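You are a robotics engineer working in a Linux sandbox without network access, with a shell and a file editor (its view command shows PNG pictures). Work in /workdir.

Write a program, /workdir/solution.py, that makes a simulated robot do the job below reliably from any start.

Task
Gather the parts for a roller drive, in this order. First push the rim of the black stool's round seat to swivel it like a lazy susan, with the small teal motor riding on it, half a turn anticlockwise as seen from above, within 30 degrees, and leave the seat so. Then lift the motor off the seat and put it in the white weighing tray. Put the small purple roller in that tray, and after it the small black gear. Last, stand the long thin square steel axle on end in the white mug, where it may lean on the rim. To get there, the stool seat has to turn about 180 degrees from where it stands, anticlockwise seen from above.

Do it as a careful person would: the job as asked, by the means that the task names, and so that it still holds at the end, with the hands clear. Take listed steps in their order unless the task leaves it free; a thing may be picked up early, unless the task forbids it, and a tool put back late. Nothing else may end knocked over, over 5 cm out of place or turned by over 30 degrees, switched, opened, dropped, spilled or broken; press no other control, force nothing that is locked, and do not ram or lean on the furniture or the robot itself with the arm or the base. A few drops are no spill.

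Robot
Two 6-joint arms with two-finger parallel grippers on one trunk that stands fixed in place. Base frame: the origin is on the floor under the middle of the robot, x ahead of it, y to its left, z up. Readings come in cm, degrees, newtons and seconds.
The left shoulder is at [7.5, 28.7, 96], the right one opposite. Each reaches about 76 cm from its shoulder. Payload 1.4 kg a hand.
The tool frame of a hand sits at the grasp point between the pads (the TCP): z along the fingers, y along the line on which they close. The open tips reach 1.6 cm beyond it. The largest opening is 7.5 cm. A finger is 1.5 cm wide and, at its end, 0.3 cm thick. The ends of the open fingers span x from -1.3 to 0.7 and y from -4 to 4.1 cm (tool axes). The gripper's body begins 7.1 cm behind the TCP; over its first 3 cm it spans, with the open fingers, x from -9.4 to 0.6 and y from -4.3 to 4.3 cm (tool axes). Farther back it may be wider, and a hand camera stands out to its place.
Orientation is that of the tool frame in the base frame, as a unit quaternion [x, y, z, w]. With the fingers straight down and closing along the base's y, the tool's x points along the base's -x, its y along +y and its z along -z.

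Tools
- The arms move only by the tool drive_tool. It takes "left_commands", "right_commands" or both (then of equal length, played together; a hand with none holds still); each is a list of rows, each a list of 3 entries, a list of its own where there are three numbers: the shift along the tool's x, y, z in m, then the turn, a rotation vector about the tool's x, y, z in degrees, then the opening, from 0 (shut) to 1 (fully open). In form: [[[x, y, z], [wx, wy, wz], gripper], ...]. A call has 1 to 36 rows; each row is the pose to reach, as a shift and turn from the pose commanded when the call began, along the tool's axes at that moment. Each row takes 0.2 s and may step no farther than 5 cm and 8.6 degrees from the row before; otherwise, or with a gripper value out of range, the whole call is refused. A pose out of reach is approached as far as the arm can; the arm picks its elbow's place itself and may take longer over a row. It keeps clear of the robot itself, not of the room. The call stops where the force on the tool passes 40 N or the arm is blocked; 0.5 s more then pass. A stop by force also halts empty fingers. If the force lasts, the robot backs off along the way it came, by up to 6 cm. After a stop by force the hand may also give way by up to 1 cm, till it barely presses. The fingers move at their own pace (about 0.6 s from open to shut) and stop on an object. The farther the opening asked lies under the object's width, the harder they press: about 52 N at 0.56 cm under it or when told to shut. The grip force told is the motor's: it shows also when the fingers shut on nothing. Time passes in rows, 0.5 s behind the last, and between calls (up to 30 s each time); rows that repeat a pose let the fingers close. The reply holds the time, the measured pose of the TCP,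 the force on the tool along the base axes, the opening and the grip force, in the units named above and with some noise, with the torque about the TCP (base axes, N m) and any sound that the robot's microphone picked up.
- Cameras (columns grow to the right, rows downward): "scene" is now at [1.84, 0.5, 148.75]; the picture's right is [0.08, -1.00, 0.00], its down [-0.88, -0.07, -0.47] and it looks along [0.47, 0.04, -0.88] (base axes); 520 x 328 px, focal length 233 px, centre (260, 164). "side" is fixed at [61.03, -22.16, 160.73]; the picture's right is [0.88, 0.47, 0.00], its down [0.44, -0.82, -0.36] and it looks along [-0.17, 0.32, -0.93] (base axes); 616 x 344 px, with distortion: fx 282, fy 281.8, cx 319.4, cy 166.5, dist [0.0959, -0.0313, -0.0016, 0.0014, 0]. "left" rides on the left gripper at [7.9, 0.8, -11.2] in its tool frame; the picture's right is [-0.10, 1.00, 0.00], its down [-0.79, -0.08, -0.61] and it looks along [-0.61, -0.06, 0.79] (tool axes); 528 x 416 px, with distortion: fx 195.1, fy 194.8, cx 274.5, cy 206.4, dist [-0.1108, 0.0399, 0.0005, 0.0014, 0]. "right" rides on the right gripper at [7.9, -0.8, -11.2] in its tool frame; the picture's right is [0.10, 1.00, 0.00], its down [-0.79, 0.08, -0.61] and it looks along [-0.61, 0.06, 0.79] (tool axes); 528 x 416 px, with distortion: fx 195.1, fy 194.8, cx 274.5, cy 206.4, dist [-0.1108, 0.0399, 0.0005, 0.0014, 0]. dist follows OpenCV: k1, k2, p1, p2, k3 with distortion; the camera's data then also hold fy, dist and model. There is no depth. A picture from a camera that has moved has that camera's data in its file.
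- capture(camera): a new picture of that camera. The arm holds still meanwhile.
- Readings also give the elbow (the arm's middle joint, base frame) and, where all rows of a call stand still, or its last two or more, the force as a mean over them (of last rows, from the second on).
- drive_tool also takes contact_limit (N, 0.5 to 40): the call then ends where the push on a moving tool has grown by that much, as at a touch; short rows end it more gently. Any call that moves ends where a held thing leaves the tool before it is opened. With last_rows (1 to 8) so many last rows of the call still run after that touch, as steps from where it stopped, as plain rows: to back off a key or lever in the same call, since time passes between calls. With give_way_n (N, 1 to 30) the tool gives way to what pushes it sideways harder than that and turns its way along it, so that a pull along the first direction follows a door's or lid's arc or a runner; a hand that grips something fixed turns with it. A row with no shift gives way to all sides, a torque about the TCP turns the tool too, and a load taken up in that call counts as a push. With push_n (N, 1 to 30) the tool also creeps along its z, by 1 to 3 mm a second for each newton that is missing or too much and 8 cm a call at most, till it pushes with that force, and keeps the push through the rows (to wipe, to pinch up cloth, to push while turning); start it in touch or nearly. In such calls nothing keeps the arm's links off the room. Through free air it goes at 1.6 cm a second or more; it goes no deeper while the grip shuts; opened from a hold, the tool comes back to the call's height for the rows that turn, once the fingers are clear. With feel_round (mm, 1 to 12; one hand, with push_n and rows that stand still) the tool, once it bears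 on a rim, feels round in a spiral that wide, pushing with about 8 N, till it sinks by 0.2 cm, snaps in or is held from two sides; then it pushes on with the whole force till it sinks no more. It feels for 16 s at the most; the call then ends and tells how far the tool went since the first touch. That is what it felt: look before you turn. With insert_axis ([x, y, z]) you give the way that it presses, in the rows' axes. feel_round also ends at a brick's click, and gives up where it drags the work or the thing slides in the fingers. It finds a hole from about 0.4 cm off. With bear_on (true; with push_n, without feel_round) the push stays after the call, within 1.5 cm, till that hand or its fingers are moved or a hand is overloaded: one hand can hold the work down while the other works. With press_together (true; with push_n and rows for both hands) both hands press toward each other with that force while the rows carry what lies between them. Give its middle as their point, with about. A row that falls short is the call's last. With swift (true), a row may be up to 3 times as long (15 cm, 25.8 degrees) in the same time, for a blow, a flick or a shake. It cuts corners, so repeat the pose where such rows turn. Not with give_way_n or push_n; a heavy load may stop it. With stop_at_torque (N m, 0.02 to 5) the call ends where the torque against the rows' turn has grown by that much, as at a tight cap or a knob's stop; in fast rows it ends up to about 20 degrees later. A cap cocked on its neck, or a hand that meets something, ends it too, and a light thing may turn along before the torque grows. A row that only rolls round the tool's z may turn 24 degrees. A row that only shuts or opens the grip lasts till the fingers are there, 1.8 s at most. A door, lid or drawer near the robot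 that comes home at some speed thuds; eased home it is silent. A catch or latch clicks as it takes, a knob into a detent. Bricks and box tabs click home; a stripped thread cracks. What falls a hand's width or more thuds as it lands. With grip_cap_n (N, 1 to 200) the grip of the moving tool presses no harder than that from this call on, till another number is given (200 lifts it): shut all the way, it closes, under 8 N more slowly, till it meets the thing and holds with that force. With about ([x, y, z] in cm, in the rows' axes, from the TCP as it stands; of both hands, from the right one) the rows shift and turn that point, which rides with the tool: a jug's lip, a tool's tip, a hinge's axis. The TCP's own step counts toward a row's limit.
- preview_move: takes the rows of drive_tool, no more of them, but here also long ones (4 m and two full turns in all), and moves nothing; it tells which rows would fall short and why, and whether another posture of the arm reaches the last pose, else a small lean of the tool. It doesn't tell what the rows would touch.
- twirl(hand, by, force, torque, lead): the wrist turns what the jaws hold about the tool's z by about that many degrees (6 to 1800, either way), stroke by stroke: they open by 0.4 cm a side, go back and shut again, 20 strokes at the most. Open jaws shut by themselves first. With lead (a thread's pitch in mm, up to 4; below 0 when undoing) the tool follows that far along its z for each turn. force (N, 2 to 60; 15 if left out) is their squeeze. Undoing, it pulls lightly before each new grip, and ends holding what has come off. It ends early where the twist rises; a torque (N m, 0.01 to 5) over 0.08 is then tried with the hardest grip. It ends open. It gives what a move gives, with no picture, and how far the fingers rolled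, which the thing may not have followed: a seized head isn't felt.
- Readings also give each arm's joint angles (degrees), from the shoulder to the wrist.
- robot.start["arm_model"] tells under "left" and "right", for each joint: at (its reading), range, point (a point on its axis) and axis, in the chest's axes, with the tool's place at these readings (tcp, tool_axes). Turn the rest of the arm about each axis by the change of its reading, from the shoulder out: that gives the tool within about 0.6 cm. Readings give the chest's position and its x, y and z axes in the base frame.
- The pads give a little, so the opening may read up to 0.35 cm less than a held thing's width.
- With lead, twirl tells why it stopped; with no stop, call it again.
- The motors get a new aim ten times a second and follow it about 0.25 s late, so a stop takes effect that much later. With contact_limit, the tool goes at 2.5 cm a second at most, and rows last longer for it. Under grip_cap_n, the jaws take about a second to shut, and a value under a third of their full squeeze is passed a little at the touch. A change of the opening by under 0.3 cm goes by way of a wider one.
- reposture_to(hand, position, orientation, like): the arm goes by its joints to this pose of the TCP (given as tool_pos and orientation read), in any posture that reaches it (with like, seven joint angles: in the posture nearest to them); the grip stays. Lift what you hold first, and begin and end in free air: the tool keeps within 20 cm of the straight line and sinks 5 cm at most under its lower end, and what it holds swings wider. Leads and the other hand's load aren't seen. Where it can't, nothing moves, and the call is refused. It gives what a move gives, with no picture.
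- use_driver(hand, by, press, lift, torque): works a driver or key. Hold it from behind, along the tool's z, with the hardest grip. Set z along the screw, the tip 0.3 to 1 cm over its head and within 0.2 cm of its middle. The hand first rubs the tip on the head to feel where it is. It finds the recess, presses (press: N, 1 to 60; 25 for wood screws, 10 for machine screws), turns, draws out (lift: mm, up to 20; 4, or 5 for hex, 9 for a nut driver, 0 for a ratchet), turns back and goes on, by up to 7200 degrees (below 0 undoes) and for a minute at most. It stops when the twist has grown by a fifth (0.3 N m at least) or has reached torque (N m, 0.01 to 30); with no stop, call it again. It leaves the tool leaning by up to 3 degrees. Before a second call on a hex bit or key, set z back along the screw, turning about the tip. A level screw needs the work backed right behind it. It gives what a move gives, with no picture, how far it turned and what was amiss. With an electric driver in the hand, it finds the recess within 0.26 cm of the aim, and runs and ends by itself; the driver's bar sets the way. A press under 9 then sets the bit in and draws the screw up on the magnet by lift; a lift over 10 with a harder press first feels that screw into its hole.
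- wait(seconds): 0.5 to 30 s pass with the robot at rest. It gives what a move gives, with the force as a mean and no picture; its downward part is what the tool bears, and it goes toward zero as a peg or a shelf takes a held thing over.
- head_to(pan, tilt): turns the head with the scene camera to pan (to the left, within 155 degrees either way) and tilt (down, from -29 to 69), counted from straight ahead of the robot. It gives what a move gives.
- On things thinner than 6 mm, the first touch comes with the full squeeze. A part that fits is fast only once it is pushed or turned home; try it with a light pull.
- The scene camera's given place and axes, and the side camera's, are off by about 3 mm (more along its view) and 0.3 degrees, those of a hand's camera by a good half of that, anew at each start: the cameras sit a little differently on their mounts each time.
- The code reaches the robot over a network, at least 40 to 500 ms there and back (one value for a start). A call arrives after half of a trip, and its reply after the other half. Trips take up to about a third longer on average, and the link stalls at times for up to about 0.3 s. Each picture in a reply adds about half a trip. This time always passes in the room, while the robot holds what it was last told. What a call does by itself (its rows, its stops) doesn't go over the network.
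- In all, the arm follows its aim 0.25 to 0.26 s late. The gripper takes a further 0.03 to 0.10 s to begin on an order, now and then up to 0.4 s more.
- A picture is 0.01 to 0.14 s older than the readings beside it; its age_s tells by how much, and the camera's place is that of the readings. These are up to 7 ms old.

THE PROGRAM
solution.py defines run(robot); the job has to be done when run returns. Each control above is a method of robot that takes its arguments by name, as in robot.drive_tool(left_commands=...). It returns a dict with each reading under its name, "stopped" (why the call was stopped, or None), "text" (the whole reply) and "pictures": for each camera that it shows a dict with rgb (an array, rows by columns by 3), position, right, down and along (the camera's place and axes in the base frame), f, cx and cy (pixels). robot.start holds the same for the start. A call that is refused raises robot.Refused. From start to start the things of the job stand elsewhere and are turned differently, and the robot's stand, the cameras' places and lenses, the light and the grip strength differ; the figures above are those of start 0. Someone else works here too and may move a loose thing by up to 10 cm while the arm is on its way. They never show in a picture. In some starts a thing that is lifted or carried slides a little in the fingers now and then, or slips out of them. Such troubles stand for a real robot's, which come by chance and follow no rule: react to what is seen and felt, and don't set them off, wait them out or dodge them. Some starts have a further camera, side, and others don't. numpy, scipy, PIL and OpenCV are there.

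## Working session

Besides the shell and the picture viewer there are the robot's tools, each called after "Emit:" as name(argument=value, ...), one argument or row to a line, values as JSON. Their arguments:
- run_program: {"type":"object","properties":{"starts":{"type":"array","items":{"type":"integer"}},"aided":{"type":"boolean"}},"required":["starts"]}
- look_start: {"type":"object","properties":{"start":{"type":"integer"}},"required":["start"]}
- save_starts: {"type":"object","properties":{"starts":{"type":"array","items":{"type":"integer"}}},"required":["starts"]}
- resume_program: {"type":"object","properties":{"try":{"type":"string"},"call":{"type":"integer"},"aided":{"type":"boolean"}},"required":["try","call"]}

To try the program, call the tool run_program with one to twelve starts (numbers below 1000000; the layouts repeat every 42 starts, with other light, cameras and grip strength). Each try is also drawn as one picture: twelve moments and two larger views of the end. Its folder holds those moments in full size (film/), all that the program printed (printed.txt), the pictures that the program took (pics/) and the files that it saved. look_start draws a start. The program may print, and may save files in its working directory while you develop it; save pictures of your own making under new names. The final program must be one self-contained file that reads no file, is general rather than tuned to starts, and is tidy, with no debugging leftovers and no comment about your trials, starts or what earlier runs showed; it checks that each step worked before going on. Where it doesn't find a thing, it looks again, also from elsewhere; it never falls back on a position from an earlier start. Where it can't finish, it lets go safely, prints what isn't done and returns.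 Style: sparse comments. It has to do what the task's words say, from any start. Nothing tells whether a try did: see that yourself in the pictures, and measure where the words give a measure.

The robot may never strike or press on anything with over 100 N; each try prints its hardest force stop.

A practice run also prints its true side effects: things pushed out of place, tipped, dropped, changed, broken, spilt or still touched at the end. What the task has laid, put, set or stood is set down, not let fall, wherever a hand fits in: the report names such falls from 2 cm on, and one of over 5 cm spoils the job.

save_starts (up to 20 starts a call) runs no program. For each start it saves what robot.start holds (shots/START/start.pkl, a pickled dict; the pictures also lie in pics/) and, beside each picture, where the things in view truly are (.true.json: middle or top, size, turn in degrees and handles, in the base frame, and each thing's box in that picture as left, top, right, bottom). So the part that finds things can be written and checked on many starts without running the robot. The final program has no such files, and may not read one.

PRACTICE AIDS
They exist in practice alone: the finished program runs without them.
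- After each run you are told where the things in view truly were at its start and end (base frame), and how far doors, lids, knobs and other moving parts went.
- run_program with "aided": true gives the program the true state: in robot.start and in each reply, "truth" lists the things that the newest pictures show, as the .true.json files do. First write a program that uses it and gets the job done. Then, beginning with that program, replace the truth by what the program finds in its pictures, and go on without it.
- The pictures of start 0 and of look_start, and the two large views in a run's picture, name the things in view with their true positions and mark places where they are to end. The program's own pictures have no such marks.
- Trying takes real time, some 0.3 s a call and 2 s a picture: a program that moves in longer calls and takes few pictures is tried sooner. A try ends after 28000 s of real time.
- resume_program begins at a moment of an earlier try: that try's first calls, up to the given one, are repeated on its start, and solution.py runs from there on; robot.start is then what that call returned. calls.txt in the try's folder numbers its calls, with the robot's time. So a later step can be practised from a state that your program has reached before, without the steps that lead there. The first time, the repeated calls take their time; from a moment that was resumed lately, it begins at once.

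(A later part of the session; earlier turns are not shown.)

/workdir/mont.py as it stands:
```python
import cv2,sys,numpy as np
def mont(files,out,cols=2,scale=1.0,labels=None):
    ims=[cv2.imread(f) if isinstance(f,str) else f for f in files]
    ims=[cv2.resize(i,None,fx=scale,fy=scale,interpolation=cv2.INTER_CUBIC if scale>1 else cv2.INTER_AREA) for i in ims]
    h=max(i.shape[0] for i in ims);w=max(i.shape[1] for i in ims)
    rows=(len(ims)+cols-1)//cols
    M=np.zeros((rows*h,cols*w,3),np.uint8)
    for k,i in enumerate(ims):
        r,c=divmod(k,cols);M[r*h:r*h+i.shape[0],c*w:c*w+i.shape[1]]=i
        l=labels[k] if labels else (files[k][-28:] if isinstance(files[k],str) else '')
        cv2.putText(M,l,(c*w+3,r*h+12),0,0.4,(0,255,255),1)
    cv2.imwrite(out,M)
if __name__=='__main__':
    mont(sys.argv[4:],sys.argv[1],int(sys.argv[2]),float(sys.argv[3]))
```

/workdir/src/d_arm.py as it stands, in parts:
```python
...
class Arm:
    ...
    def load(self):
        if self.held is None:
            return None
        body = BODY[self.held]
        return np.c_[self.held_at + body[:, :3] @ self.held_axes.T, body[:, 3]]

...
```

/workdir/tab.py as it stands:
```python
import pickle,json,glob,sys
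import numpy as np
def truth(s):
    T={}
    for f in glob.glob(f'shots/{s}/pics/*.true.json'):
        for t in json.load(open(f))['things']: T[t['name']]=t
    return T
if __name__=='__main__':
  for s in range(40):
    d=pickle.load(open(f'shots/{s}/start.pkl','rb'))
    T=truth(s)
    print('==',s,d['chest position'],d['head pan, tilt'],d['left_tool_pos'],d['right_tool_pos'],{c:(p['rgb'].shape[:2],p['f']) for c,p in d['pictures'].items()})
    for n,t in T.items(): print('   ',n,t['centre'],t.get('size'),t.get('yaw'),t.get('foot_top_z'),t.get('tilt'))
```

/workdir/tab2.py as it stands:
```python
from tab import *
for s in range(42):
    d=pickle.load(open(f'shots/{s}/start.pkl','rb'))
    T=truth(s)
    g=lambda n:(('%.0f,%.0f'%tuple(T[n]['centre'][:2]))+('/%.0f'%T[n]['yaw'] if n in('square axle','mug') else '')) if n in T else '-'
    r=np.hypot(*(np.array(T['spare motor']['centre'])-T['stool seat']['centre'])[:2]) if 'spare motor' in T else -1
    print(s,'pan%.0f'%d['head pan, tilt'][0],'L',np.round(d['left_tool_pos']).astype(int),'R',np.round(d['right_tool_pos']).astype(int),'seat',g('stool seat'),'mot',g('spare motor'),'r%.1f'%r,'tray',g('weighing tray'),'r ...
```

```bash
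cd /workdir && cat runs/007_start12/out.txt; python3 tab2.py | head -60
```

```text
found motor [46.6, 2.4, 51.1] 0 t 30.5 call 13
stroke 65 turned 48
found motor [42.6, -1.6, 51.1] 0 t 68.0 call 27
stroke 48 turned 41
found motor [42.8, -8.8, 51.1] 0 t 98.2 call 39
stroke 50 turned 52
found motor [45.9, -12.0, 51.1] 0 t 119.3 call 49
stroke 42 turned 32
motor {'left': 5.595358468480292, 'right': 0.12075348496372644} {'left': np.float64(21.426188355371405), 'right': np.float64(148.68756768176297)} left left
  gripped motor w 4.07 obj [46.6, -12.9, 51.5] tilt 13 in tool [ 0.   -0.24  1.39] call 59
  lifted motor w 3.89 obj [42.8, -7.5, 51.6] tilt 11 in tool [-0.1  -0.47  1.74] call 62
tray plan motor cost 28.4 fall 0.8 q [-17.  88.  25.   0.  -1. -13.]
tray plan motor cost 28.4 fall 2.2 q [-11.  88.  26.  -2. -23.   9.]
tray plan motor cost 28.4 fall 2.2 q [-11.  88.  26.  -2. -23.   9.]
lowered to 0.44993166210420554 [-0.31 -0.04  0.45]
  down motor w 3.86 obj [76.4, 8.9, 80.5] tilt 35 in tool [-0.15 -0.56  0.8 ] call 80
  released motor w 4.56 obj [76.8, 7.7, 75.9] tilt 0 in tool [ 7.5  -1.64  5.42] call 84
found motor [76.8, 7.7, 75.9] 0 t 182.2 call 87
roller {'left': 0.945117285181182, 'right': 5.070309855056515e-06} {'left': np.float64(21.426188355371405), 'right': np.float64(148.68756768176297)} left left
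  gripped roller w 2.31 obj [59.3, -13.4, 75.0] tilt 1 in tool [-0.06 -0.18  0.24] call 102
  lifted roller w 2.31 obj [55.8, -11.0, 77.5] tilt 4 in tool [-0.09 -0.23  0.39] call 105
tray plan roller cost 32.9 fall 3.6 q [-17.  86.  27.   4.  16. -23.]
tray plan roller cost 32.9 fall 3.6 q [-17.  86.  27.   4.  16. -23.]
lowered to -0.06846850413120364 [ 0.04  0.04 -0.07]
  down roller w 2.31 obj [76.4, 11.9, 79.5] tilt 20 in tool [-0.39 -0.22 -0.23] call 114
  released roller w 3.21 obj [78.0, 11.4, 75.6] tilt 90 in tool [4.15 0.12 5.69] call 118
found roller [78.0, 11.4, 75.6] 90 t 236.3 call 121
gear {'left': 0.23486176898284722, 'right': 9.802369694951447e-07} {'left': np.float64(18.244361257338507), 'right': np.float64(147.04138614670214)} left left
  gripped gear w 3.84 obj [60.0, -7.0, 74.7] tilt 1 in tool [-0.03 -0.31  0.79] call 135
  lifted gear w 3.84 obj [57.0, -4.9, 77.8] tilt 2 in tool [-0.01 -0.31  0.97] call 138
tray plan gear cost 39.5 fall 3.8 q [-13.  83.  27.  14. -15.  38.]
tray plan gear cost 39.5 fall 3.8 q [-13.  83.  27.  14. -15.  38.]
lowered to -0.028571743612104683 [ 0.08  0.15 -0.03]
  down gear w 3.84 obj [75.4, 12.5, 79.8] tilt 26 in tool [-0.31 -0.37  0.42] call 147
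  released gear w 4.64 obj [74.6, 12.4, 76.3] tilt 90 in tool [ 3.46 -2.9   4.7 ] call 151
found gear [74.6, 12.4, 76.3] 90 t 289.1 call 154
left rod costs [104.   1.   0.   0.   0.   0.   0.   0.   1.   3. 162. 125.   3.   1.   1.   1.   0.   0.   0.   1. 105. 365. 401.]
right rod costs [   0.    0.    0.    0.    1.    1.    3.  180.  617.  997. 1390. 1177.  959.  700.  488.  394.  358.  378.  452.  517.  641.  615.  657.]
  gripped axle w 0.0 obj [72.1, -25.0, 74.3] tilt 0 in tool [-3.69 -0.07  4.67] call 167
Traceback (most recent call last):
  File "solution.py", line 967, in run
    try: Aided(spy).work()
         ~~~~~~~~~~~~~~~^^
  File "solution.py", line 909, in work
    self.stand_axle()
    ~~~~~~~~~~~~~~~^^
  File "solution.py", line 879, in stand_axle
    self.pick(hand, "axle", rod_cost[hand])
    ~~~~~~~~~^^^^^^^^^^^^^^^^^^^^^^^^^^^^^^
  File "solution.py", line 619, in pick
    raise Setback(f"the fingers missed the {name}")
<run_path>.Setback: the fingers missed the axle
cpu 11.494244394
0 pan4 L [ 26  10 103] R [ 26  -9 103] seat 45,0 mot 43,-8 r7.7 tray 70,7 rol 55,-8 gear 52,10 ax 67,-20/0 mug 55,23/123 lid 57,35 4
1 pan-3 L [ 25  11 103] R [ 40 -30  88] seat 45,5 mot 45,-6 r11.2 tray 78,14 rol 52,10 gear 58,14 ax 67,-15/0 mug 61,23/173 lid 57,40 4
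2 pan22 L [ 30  15 103] R [ 26  -9 103] seat 50,5 mot 59,-3 r12.1 tray 71,9 rol 61,-6 gear 56,22 ax 72,-15/0 mug 77,21/0 lid 62,40 4
3 pan2 L [ 30  15 103] R [ 30 -15 103] seat 45,0 mot 48,-2 r3.9 tray 75,5 rol 54,-8 gear 52,0 ax 67,-20/0 mug 62,16/179 lid 57,35 4
4 pan-6 L [ 29  16 103] R [ 25 -12 103] seat 50,0 mot 47,6 r7.1 tray 72,3 rol 61,-12 gear 56,20 ax 72,-20/0 mug 70,17/166 lid 62,35 4
5 pan-7 L [ 30  15 103] R [ 26  -7 103] seat 50,5 mot 57,6 r7.2 tray 79,19 rol 64,8 gear 56,11 ax 72,-15/0 mug 62,21/177 lid 62,40 4
6 pan-19 L [ 25  11 103] R [ 26  -8 103] seat 45,0 mot 49,6 r6.9 tray 76,7 rol 52,-2 gear 65,10 ax 67,-20/0 mug 56,19/-169 lid 57,35 4
7 pan12 L [ 29  15 103] R [ 29 -15 103] seat 45,0 mot 48,1 r2.6 tray 66,8 rol 54,-10 gear 55,8 ax 67,-20/0 mug 54,23/-68 lid 57,35 4
8 pan19 L [ 26   8 103] R [ 25 -12 103] seat 45,0 mot 54,4 r10.3 tray 68,3 rol 54,-12 gear 57,2 ax 67,-20/0 mug 56,18/65 lid 57,35 4
9 pan24 L [ 30  16 103] R [ 40 -30  88] seat 45,5 mot 52,13 r10.6 tray 67,11 rol 63,-4 gear 52,8 ax 67,-15/0 mug 67,25/0 lid 57,40 4
10 pan2 L [ 30  15 103] R [ 26  -8 103] seat 45,5 mot 56,8 r11.3 tray 67,7 rol 52,-11 gear 51,16 ax 67,-15/0 mug 69,22/15 lid 57,40 4
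11 pan-7 L [ 25  10 103] R [ 26  -8 103] seat 45,0 mot 48,-1 r3.5 tray 64,6 rol 56,-6 gear 53,14 ax 67,-20/0 mug 67,18/6 lid 57,35 4
12 pan-16 L [ 25  11 103] R [ 29 -16 103] seat 50,-5 mot 53,2 r8.2 tray 78,8 rol 59,-14 gear 60,-7 ax 72,-25/0 mug 60,16/-24 lid 62,30 4
13 pan15 L [ 29  16 103] R [ 40 -30  88] seat 45,5 mot 45,2 r2.9 tray 77,7 rol 55,14 gear 53,24 ax 67,-15/0 mug 80,28/91 lid 57,40 4
14 pan-49 L [ 32  30 102] R [ 24 -31 103] seat 39,-32 mot 43,-36 r6.1 tray 69,-50 rol 52,-41 gear 65,-36 ax 40,-62/-45 mug 62,-26/-138 lid - 4
15 pan7 L [ 25  10 103] R [ 26  -9 103] seat 45,0 mot 49,-2 r4.3 tray 73,3 rol 62,6 gear 53,10 ax 67,-20/0 mug 73,17/19 lid 57,35 4
16 pan-12 L [ 30  15 103] R [ 25 -11 103] seat 45,0 mot 43,-5 r5.3 tray 73,3 rol 57,1 gear 56,8 ax 67,-20/0 mug 70,15/0 lid 57,35 4
17 pan-6 L [ 26   9 103] R [ 26  -9 103] seat 45,0 mot 47,8 r8.5 tray 71,4 rol 59,-13 gear 56,-6 ax 67,-20/0 mug 55,22/118 lid 57,35 4
18 pan14 L [ 30  15 103] R [ 30 -16 103] seat 45,0 mot 47,5 r5.1 tray 74,5 rol 52,-7 gear 56,1 ax 67,-20/0 mug 67,18/5 lid 57,35 4
19 pan8 L [ 25  12 103] R [ 30 -15 102] seat 45,0 mot 48,-11 r10.9 tray 74,3 rol 55,-3 gear 58,6 ax 67,-20/0 mug 55,20/14 lid 57,35 4
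20 pan-2 L [ 25  12 103] R [ 26  -9 103] seat 50,-5 mot 52,6 r11.1 tray 74,0 rol 65,-20 gear 58,12 ax 72,-25/0 mug 72,15/0 lid 62,30 4
21 pan22 L [ 25  10 103] R [ 26  -8 103] seat 45,0 mot 45,8 r8.2 tray 75,8 rol 59,-4 gear 65,3 ax 67,-20/0 mug 59,23/-90 lid 57,35 4
22 pan24 L [ 28  18 103] R [ 26  -9 103] seat 50,5 mot 56,3 r6.7 tray 78,9 rol 66,3 gear 58,10 ax 72,-15/0 mug 68,20/179 lid 62,40 4
23 pan-20 L [ 26   9 103] R [ 30 -16 103] seat 50,-5 mot 54,-15 r10.9 tray 75,0 rol 57,-9 gear 58,14 ax 72,-25/0 mug 72,15/0 lid 62,30 4
24 pan8 L [ 25  10 103] R [ 25 -11 103] seat 45,5 mot 57,5 r11.7 tray 76,10 rol 60,-1 gear 65,6 ax 67,-15/0 mug 72,21/-170 lid - 4
25 pan-13 L [ 29  17 103] R [ 25 -11 103] seat 45,0 mot 43,8 r8.5 tray 68,2 rol 55,0 gear 52,13 ax 67,-20/0 mug 78,16/6 lid 57,35 4
26 pan-13 L [ 26  10 103] R [ 25 -11 103] seat 45,0 mot 48,-0 r3.4 tray 77,4 rol 62,-12 gear 52,7 ax 67,-20/0 mug 73,18/-165 lid 57,35 4
27 pan-8 L [ 26   9 103] R [ 25 -11 103] seat 50,0 mot 54,-0 r3.9 tray 76,6 rol 61,-0 gear 57,20 ax 72,-20/0 mug 62,11/175 lid 62,35 4
28 pan25 L [ 28  17 103] R [ 26 -10 103] seat 45,5 mot 48,16 r11.6 tray 70,8 rol 62,1 gear 54,15 ax 67,-15/0 mug 69,21/-90 lid 57,40 4
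29 pan14 L [ 25  12 103] R [ 26  -9 103] seat 45,0 mot 55,1 r10.4 tray 72,6 rol 59,-2 gear 52,11 ax 67,-20/0 mug 67,20/0 lid 57,35 4
30 pan-6 L [ 25  10 103] R [ 26  -7 103] seat 45,0 mot 46,6 r6.3 tray 67,7 rol 56,3 gear 52,13 ax 67,-20/0 mug 67,20/0 lid 57,35 4
31 pan3 L [ 32  24 103] R [ 26  -8 103] seat 45,5 mot 49,6 r4.1 tray 71,12 rol 53,6 gear 57,23 ax 67,-15/0 mug 67,25/0 lid 57,40 4
32 pan-7 L [ 29  17 103] R [ 26  -9 103] seat 45,5 mot 50,-4 r10.8 tray 72,8 rol 52,-8 gear 59,12 ax 67,-15/0 mug 62,22/-175 lid 57,40 4
33 pan14 L [ 25  10 103] R [ 25 -11 103] seat 45,0 mot 51,4 r6.8 tray 70,3 rol 59,-5 gear 53,14 ax 67,-20/0 mug 69,17/16 lid 57,35 4
34 pan-44 L [ 31  30 103] R [ 24 -31 103] seat 39,-32 mot 37,-34 r2.4 tray 71,-46 rol 48,-40 gear 52,-35 ax 40,-62/-45 mug 60,-28/145 lid - 4
35 pan-3 L [ 30  15 103] R [ 25 -11 103] seat 45,5 mot 45,4 r0.5 tray 80,15 rol 55,-11 gear 56,11 ax 67,-15/0 mug 62,21/146 lid 57,40 4
36 pan12 L [ 28  18 103] R [ 25 -10 103] seat 50,0 mot 47,2 r3.8 tray 78,8 rol 62,2 gear 62,12 ax 72,-20/0 mug 72,20/0 lid 62,35 4
37 pan12 L [ 30  15 103] R [ 40 -30  88] seat 50,5 mot 54,15 r10.7 tray 78,16 rol 57,2 gear 63,8 ax 72,-15/0 mug 61,22/-167 lid 62,40 4
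38 pan8 L [ 26   9 103] R [ 25 -11 103] seat 50,-5 mot 57,-3 r7.2 tray 69,2 rol 56,1 gear 58,14 ax 72,-25/0 mug 72,15/0 lid 62,30 4
39 pan-27 L [ 30  30 102] R [ 24 -34 103] seat 46,-25 mot 55,-26 r8.8 tray 78,-35 rol 57,-37 gear 53,-27 ax 47,-54/-45 mug 68,-20/44 lid - 4
40 pan-4 L [ 26   9 103] R [ 26  -9 103] seat 45,0 mot 51,2 r6.7 tray 68,2 rol 55,-10 gear 51,13 ax 67,-20/0 mug 66,16/1 lid 57,35 4
41 pan16 L [ 30  15 103] R [ 26  -9 103] seat 45,5 mot 50,-6 r11.8 tray 71,10 rol 52,-2 gear 52,17 ax 67,-15/0 mug 64,22/11 lid 57,40 4
```

```bash
cd /workdir && cat > lv.py <<'E'
import pickle,sys,cv2,numpy as np
from mont import mont
def LL(run): return pickle.load(open(f'runs/{run}/log.pkl','rb'))
if __name__=='__main__':
    L=LL(sys.argv[1]); cols=int(sys.argv[2]); sc=float(sys.argv[3]); idx=[int(a) for a in sys.argv[4:]]
    mont([L[i]['pic']['rgb'][:,:,::-1].copy() for i in idx],'v/m.png',cols,sc,[f"{i} {L[i]['cam']} {L[i]['tag']}" for i in idx])
E
python3 lv.py 007_start0 3 1 8 9 11 13 16 19 24 27 32; cp v/m.png v/m1.png; python3 lv.py 007_start0 3 1 33 35 37 38 39 41 45 46 48
```

```text
(no output)
```

View /workdir/v/m1.png

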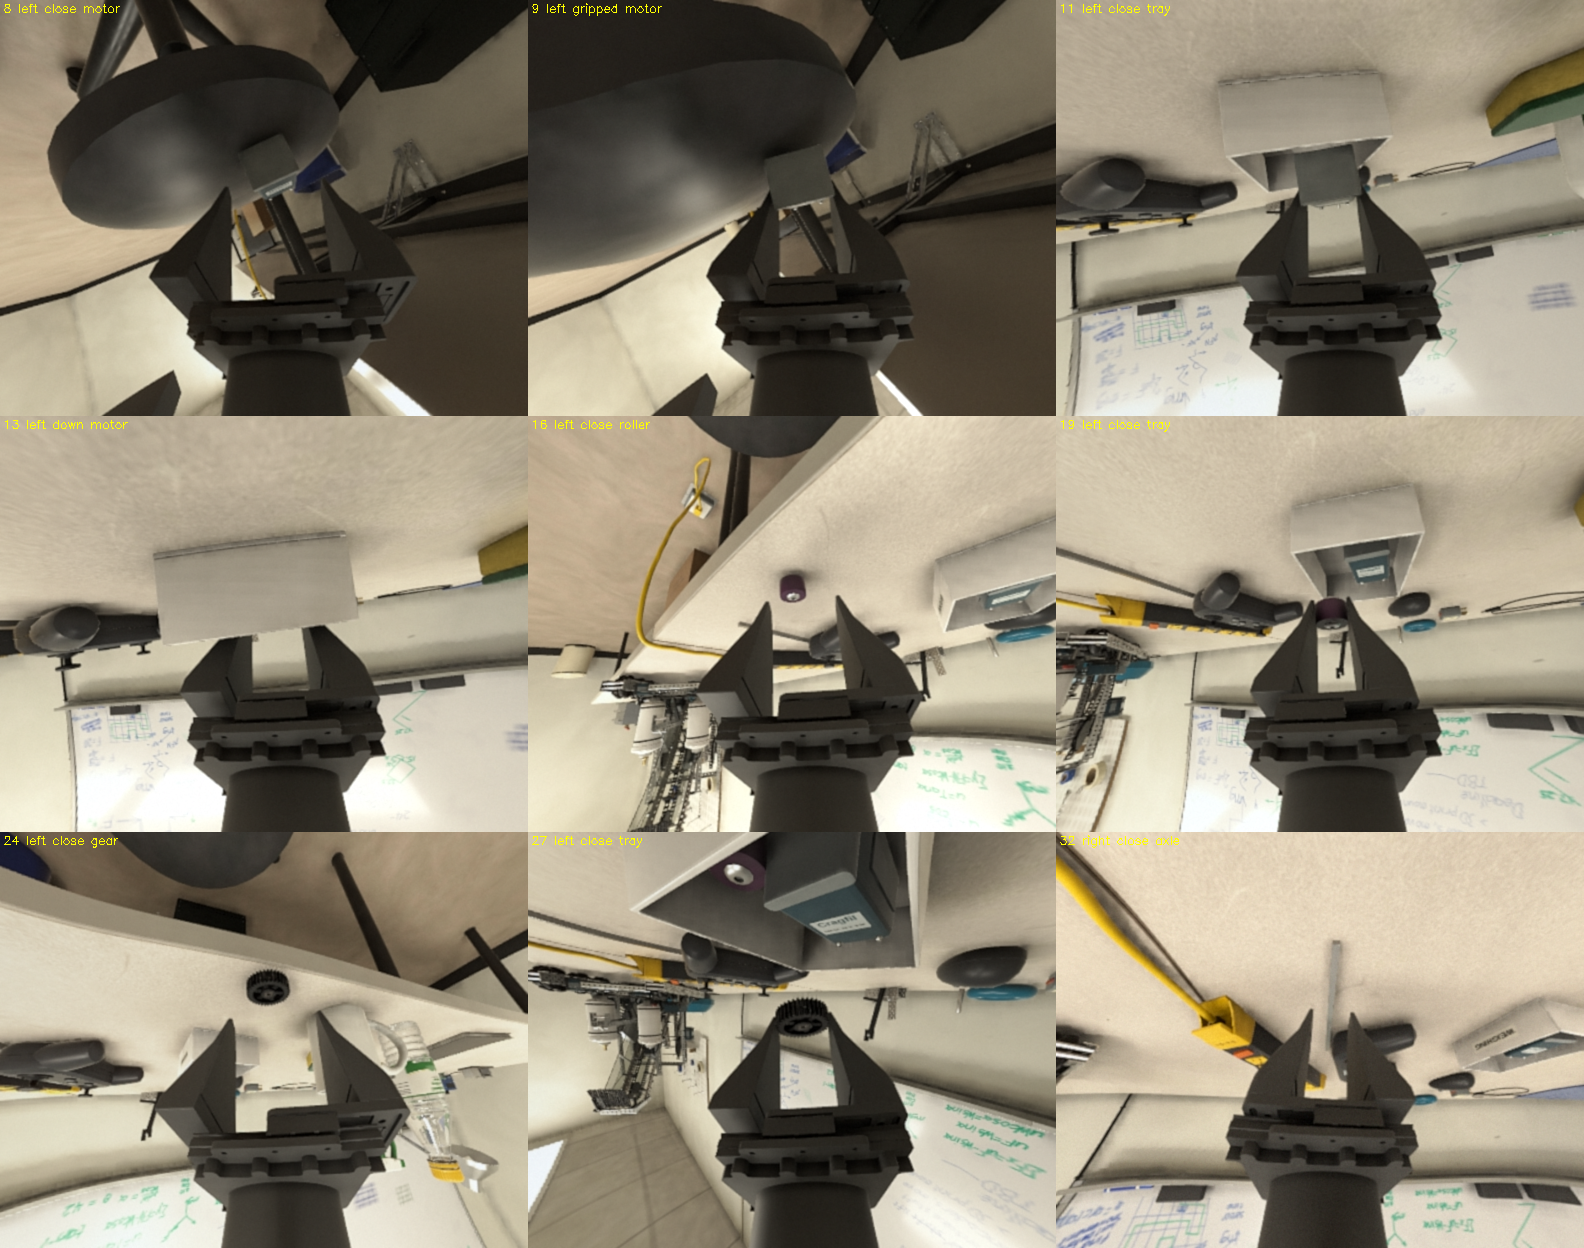

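View /workdir/v/m.png

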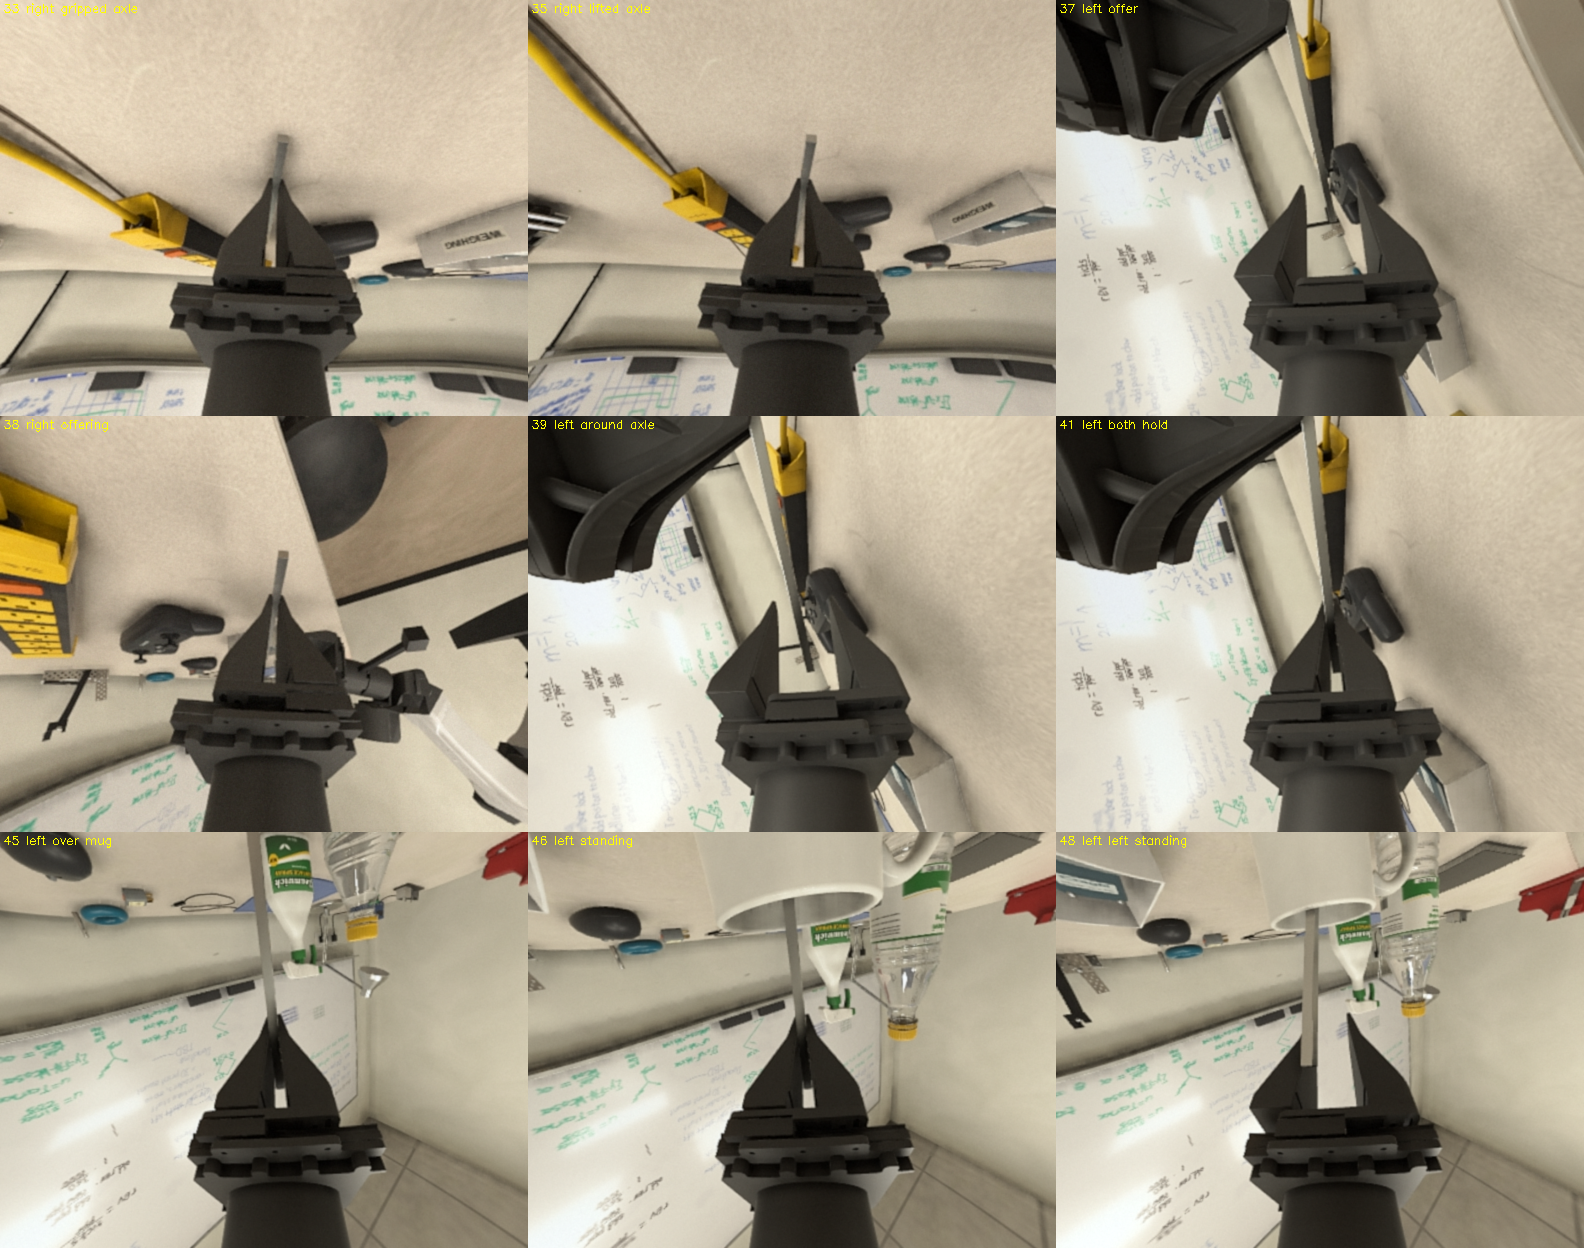

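```bash
cd /workdir && python3 lv.py 007_start0 2 1.6 0 3 12 31 36 44 47 50
```

```text
(no output)
```

View /workdir/v/m.png

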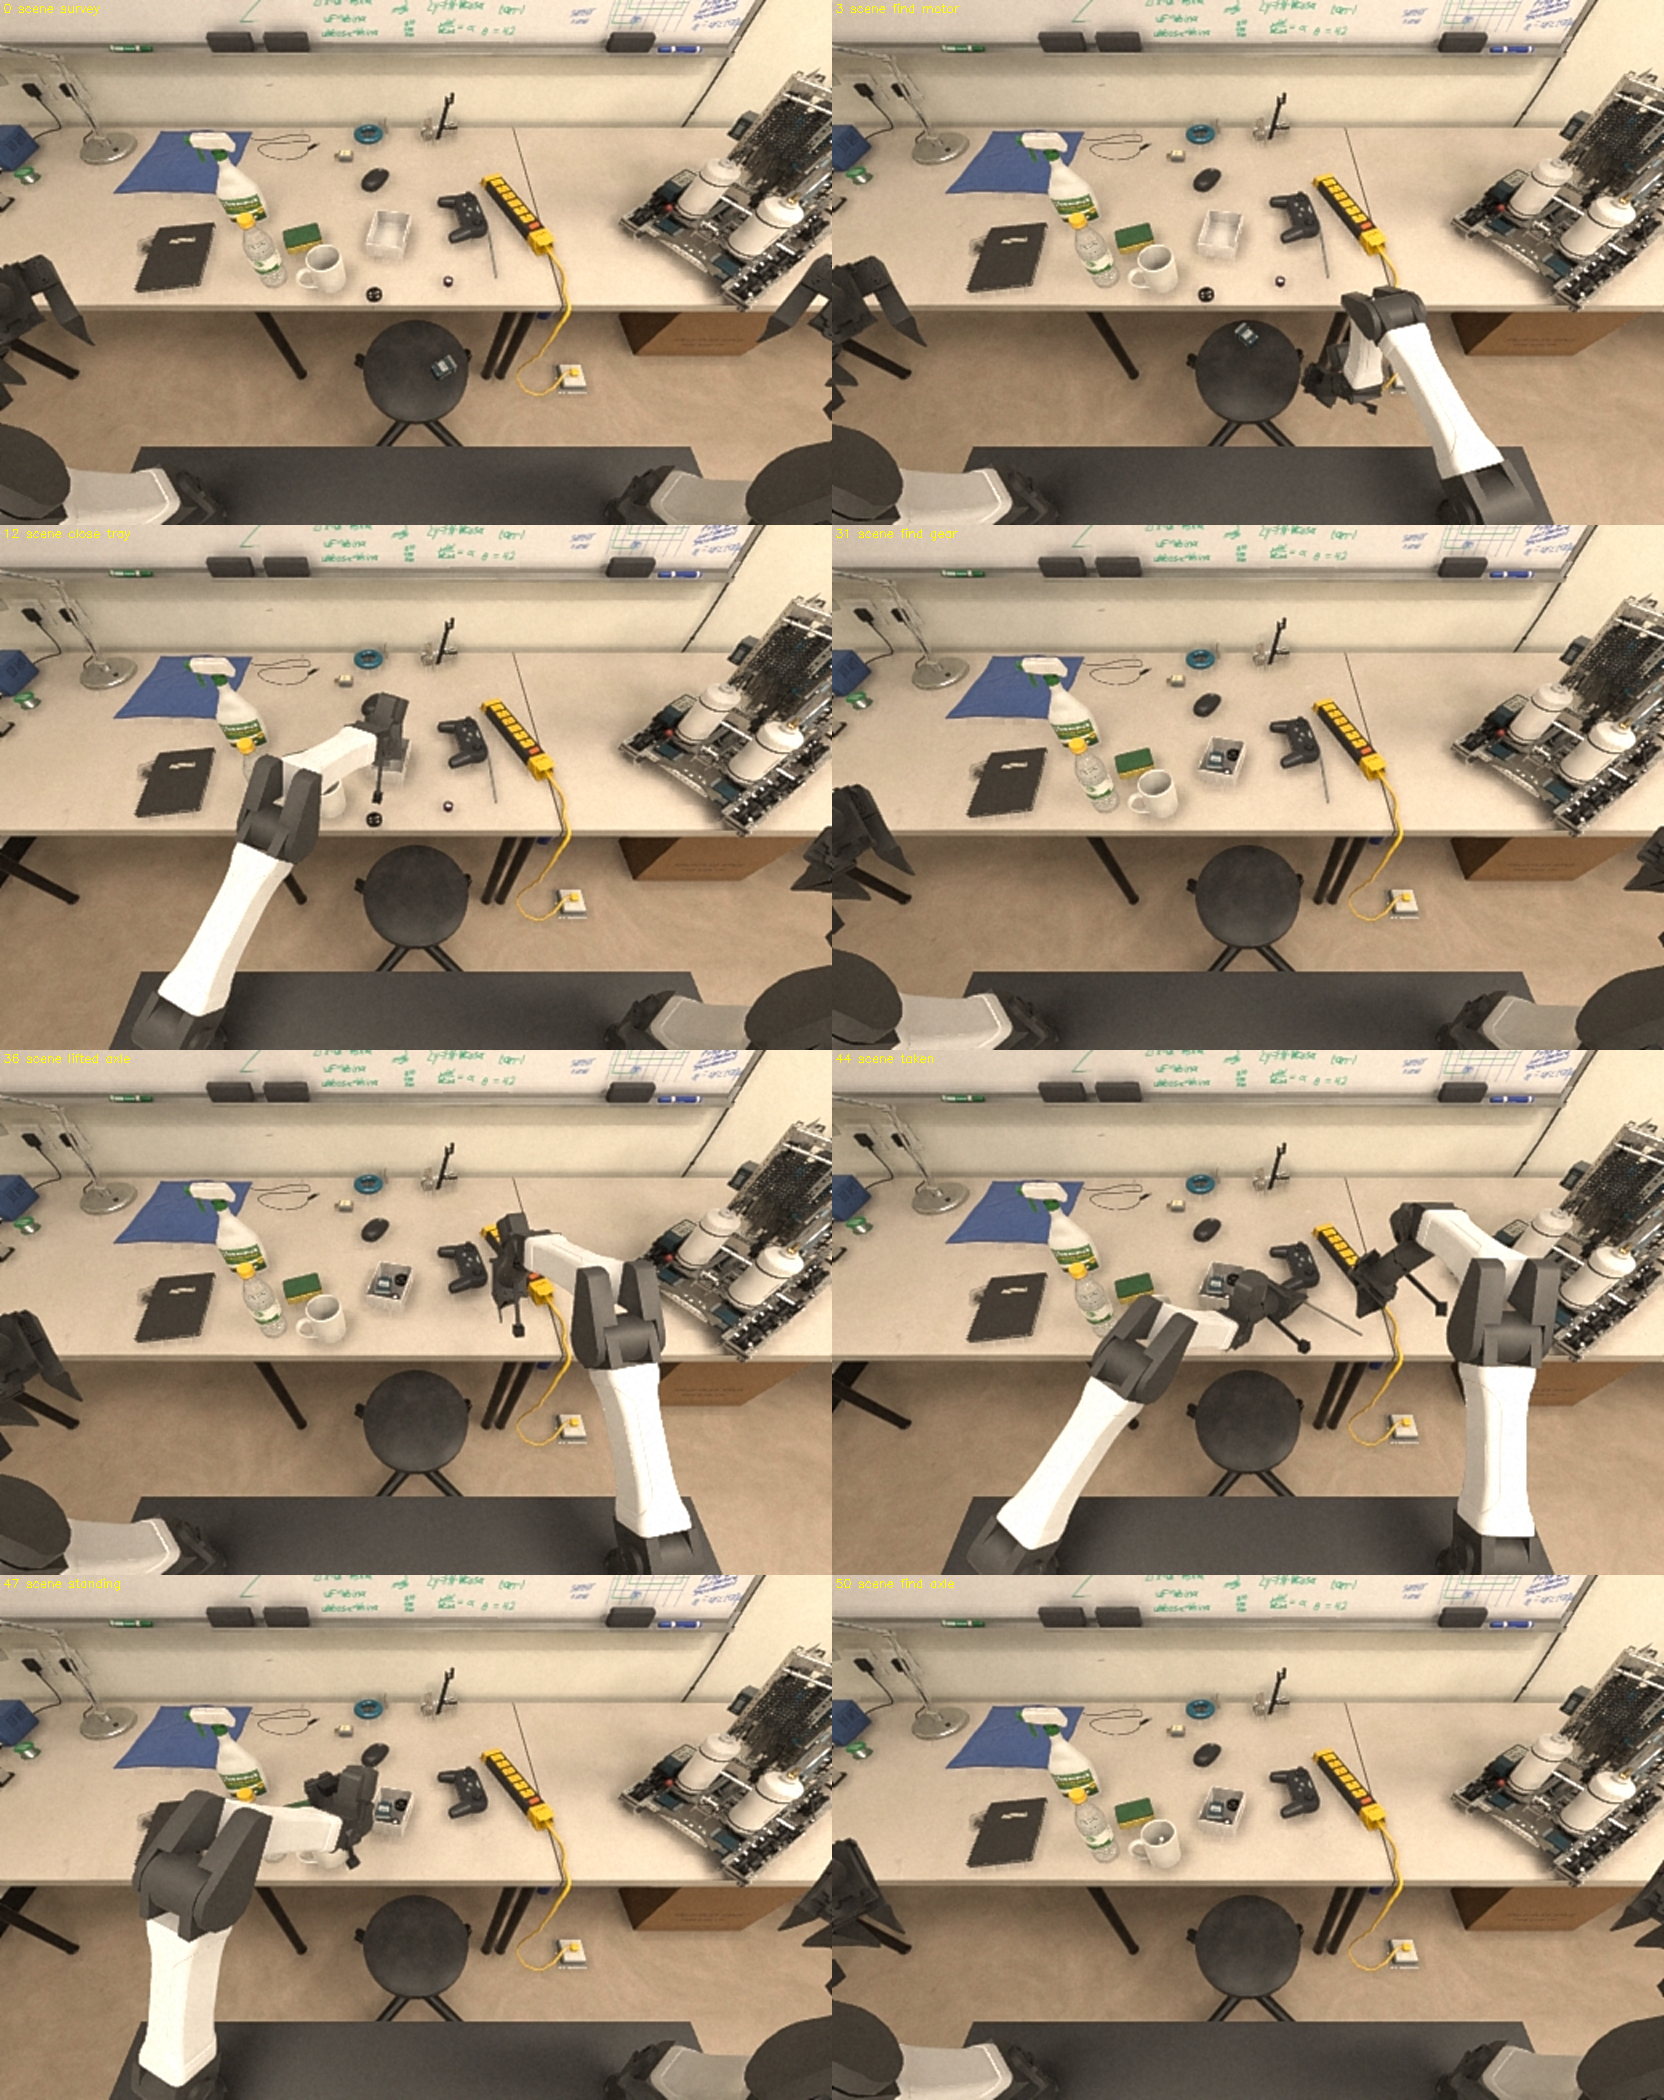

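```bash
cd /workdir && tail -14 runs/007_start12/calls.txt | cut -c1-260; python3 - <<'E'
from lv import *
from scipy.spatial.transform import Rotation as R
ims=[]
for run,idx in (('007_start12',(31,32)),('007_start0',(32,33)),('007_start14',(32,33))):
    L=LL(run)
    for i in idx:
        r=L[i]['r']; print(run,i,r['right_tool_pos'],R.from_quat(r['right_orientation']).as_matrix()[:,2].round(2),r['right_contact_force'],r['right_joint angles'])
        ims.append(L[i]['pic']['rgb'][90:250,200:360,::-1].copy())
for run,idx in (('007_start12',(5,6)),('007_start0',(8,9)),('007_start14',(6,7))):
    L=LL(run)
    for i in idx: ims.append(np.clip(L[i]['pic']['rgb'][90:250,200:360,::-1]*2.0,0,255).astype('uint8'))
mont(ims,'v/m.png',6,1.7)
E
```

```text
156 294.7 s capture
157 296.4 s drive_tool
158 297.7 s drive_tool
159 299.0 s drive_tool
160 300.6 s drive_tool
161 301.9 s drive_tool
162 303.4 s drive_tool
163 305.0 s drive_tool
164 306.5 s drive_tool
165 308.0 s drive_tool
166 308.1 s capture
167 308.4 s capture
168 309.9 s drive_tool
169 311.6 s drive_tool
007_start12 31 [63.92, -25.15, 79.96] [ 0.49  0.01 -0.87] [-9.6, -0.7, 1.1] [5.0, 62.6, 0.0, 52.8, 35.3, 92.1, 4.5]
007_start12 32 [66.57, -24.95, 76.5] [ 0.5   0.01 -0.87] [-0.3, -0.3, 1.1] [5.0, 75.5, 0.0, 35.4, 39.2, 92.2, 4.5]
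007_start0 32 [59.64, -20.29, 80.28] [ 0.34  0.   -0.94] [-13.8, -2.8, 0.6] [10.5, 63.3, 0.0, 48.3, 48.9, 93.4, 10.0]
007_start0 33 [61.74, -20.29, 75.14] [ 0.35 -0.01 -0.94] [-0.5, 0.3, 1.2] [10.3, 74.2, 0.0, 38.7, 46.8, 93.9, 9.8]
007_start14 32 [35.5, -56.8, 80.5] [ 0.25 -0.24 -0.94] [-0.5, -0.8, 2.3] [-42.4, 29.3, 0.0, 109.4, 20.9, 90.5, 2.7]
007_start14 33 [36.75, -57.97, 75.73] [ 0.25 -0.24 -0.94] [0.0, -0.7, 1.5] [-42.4, 38.7, 0.0, 106.9, 14.0, 90.5, 2.6]
```

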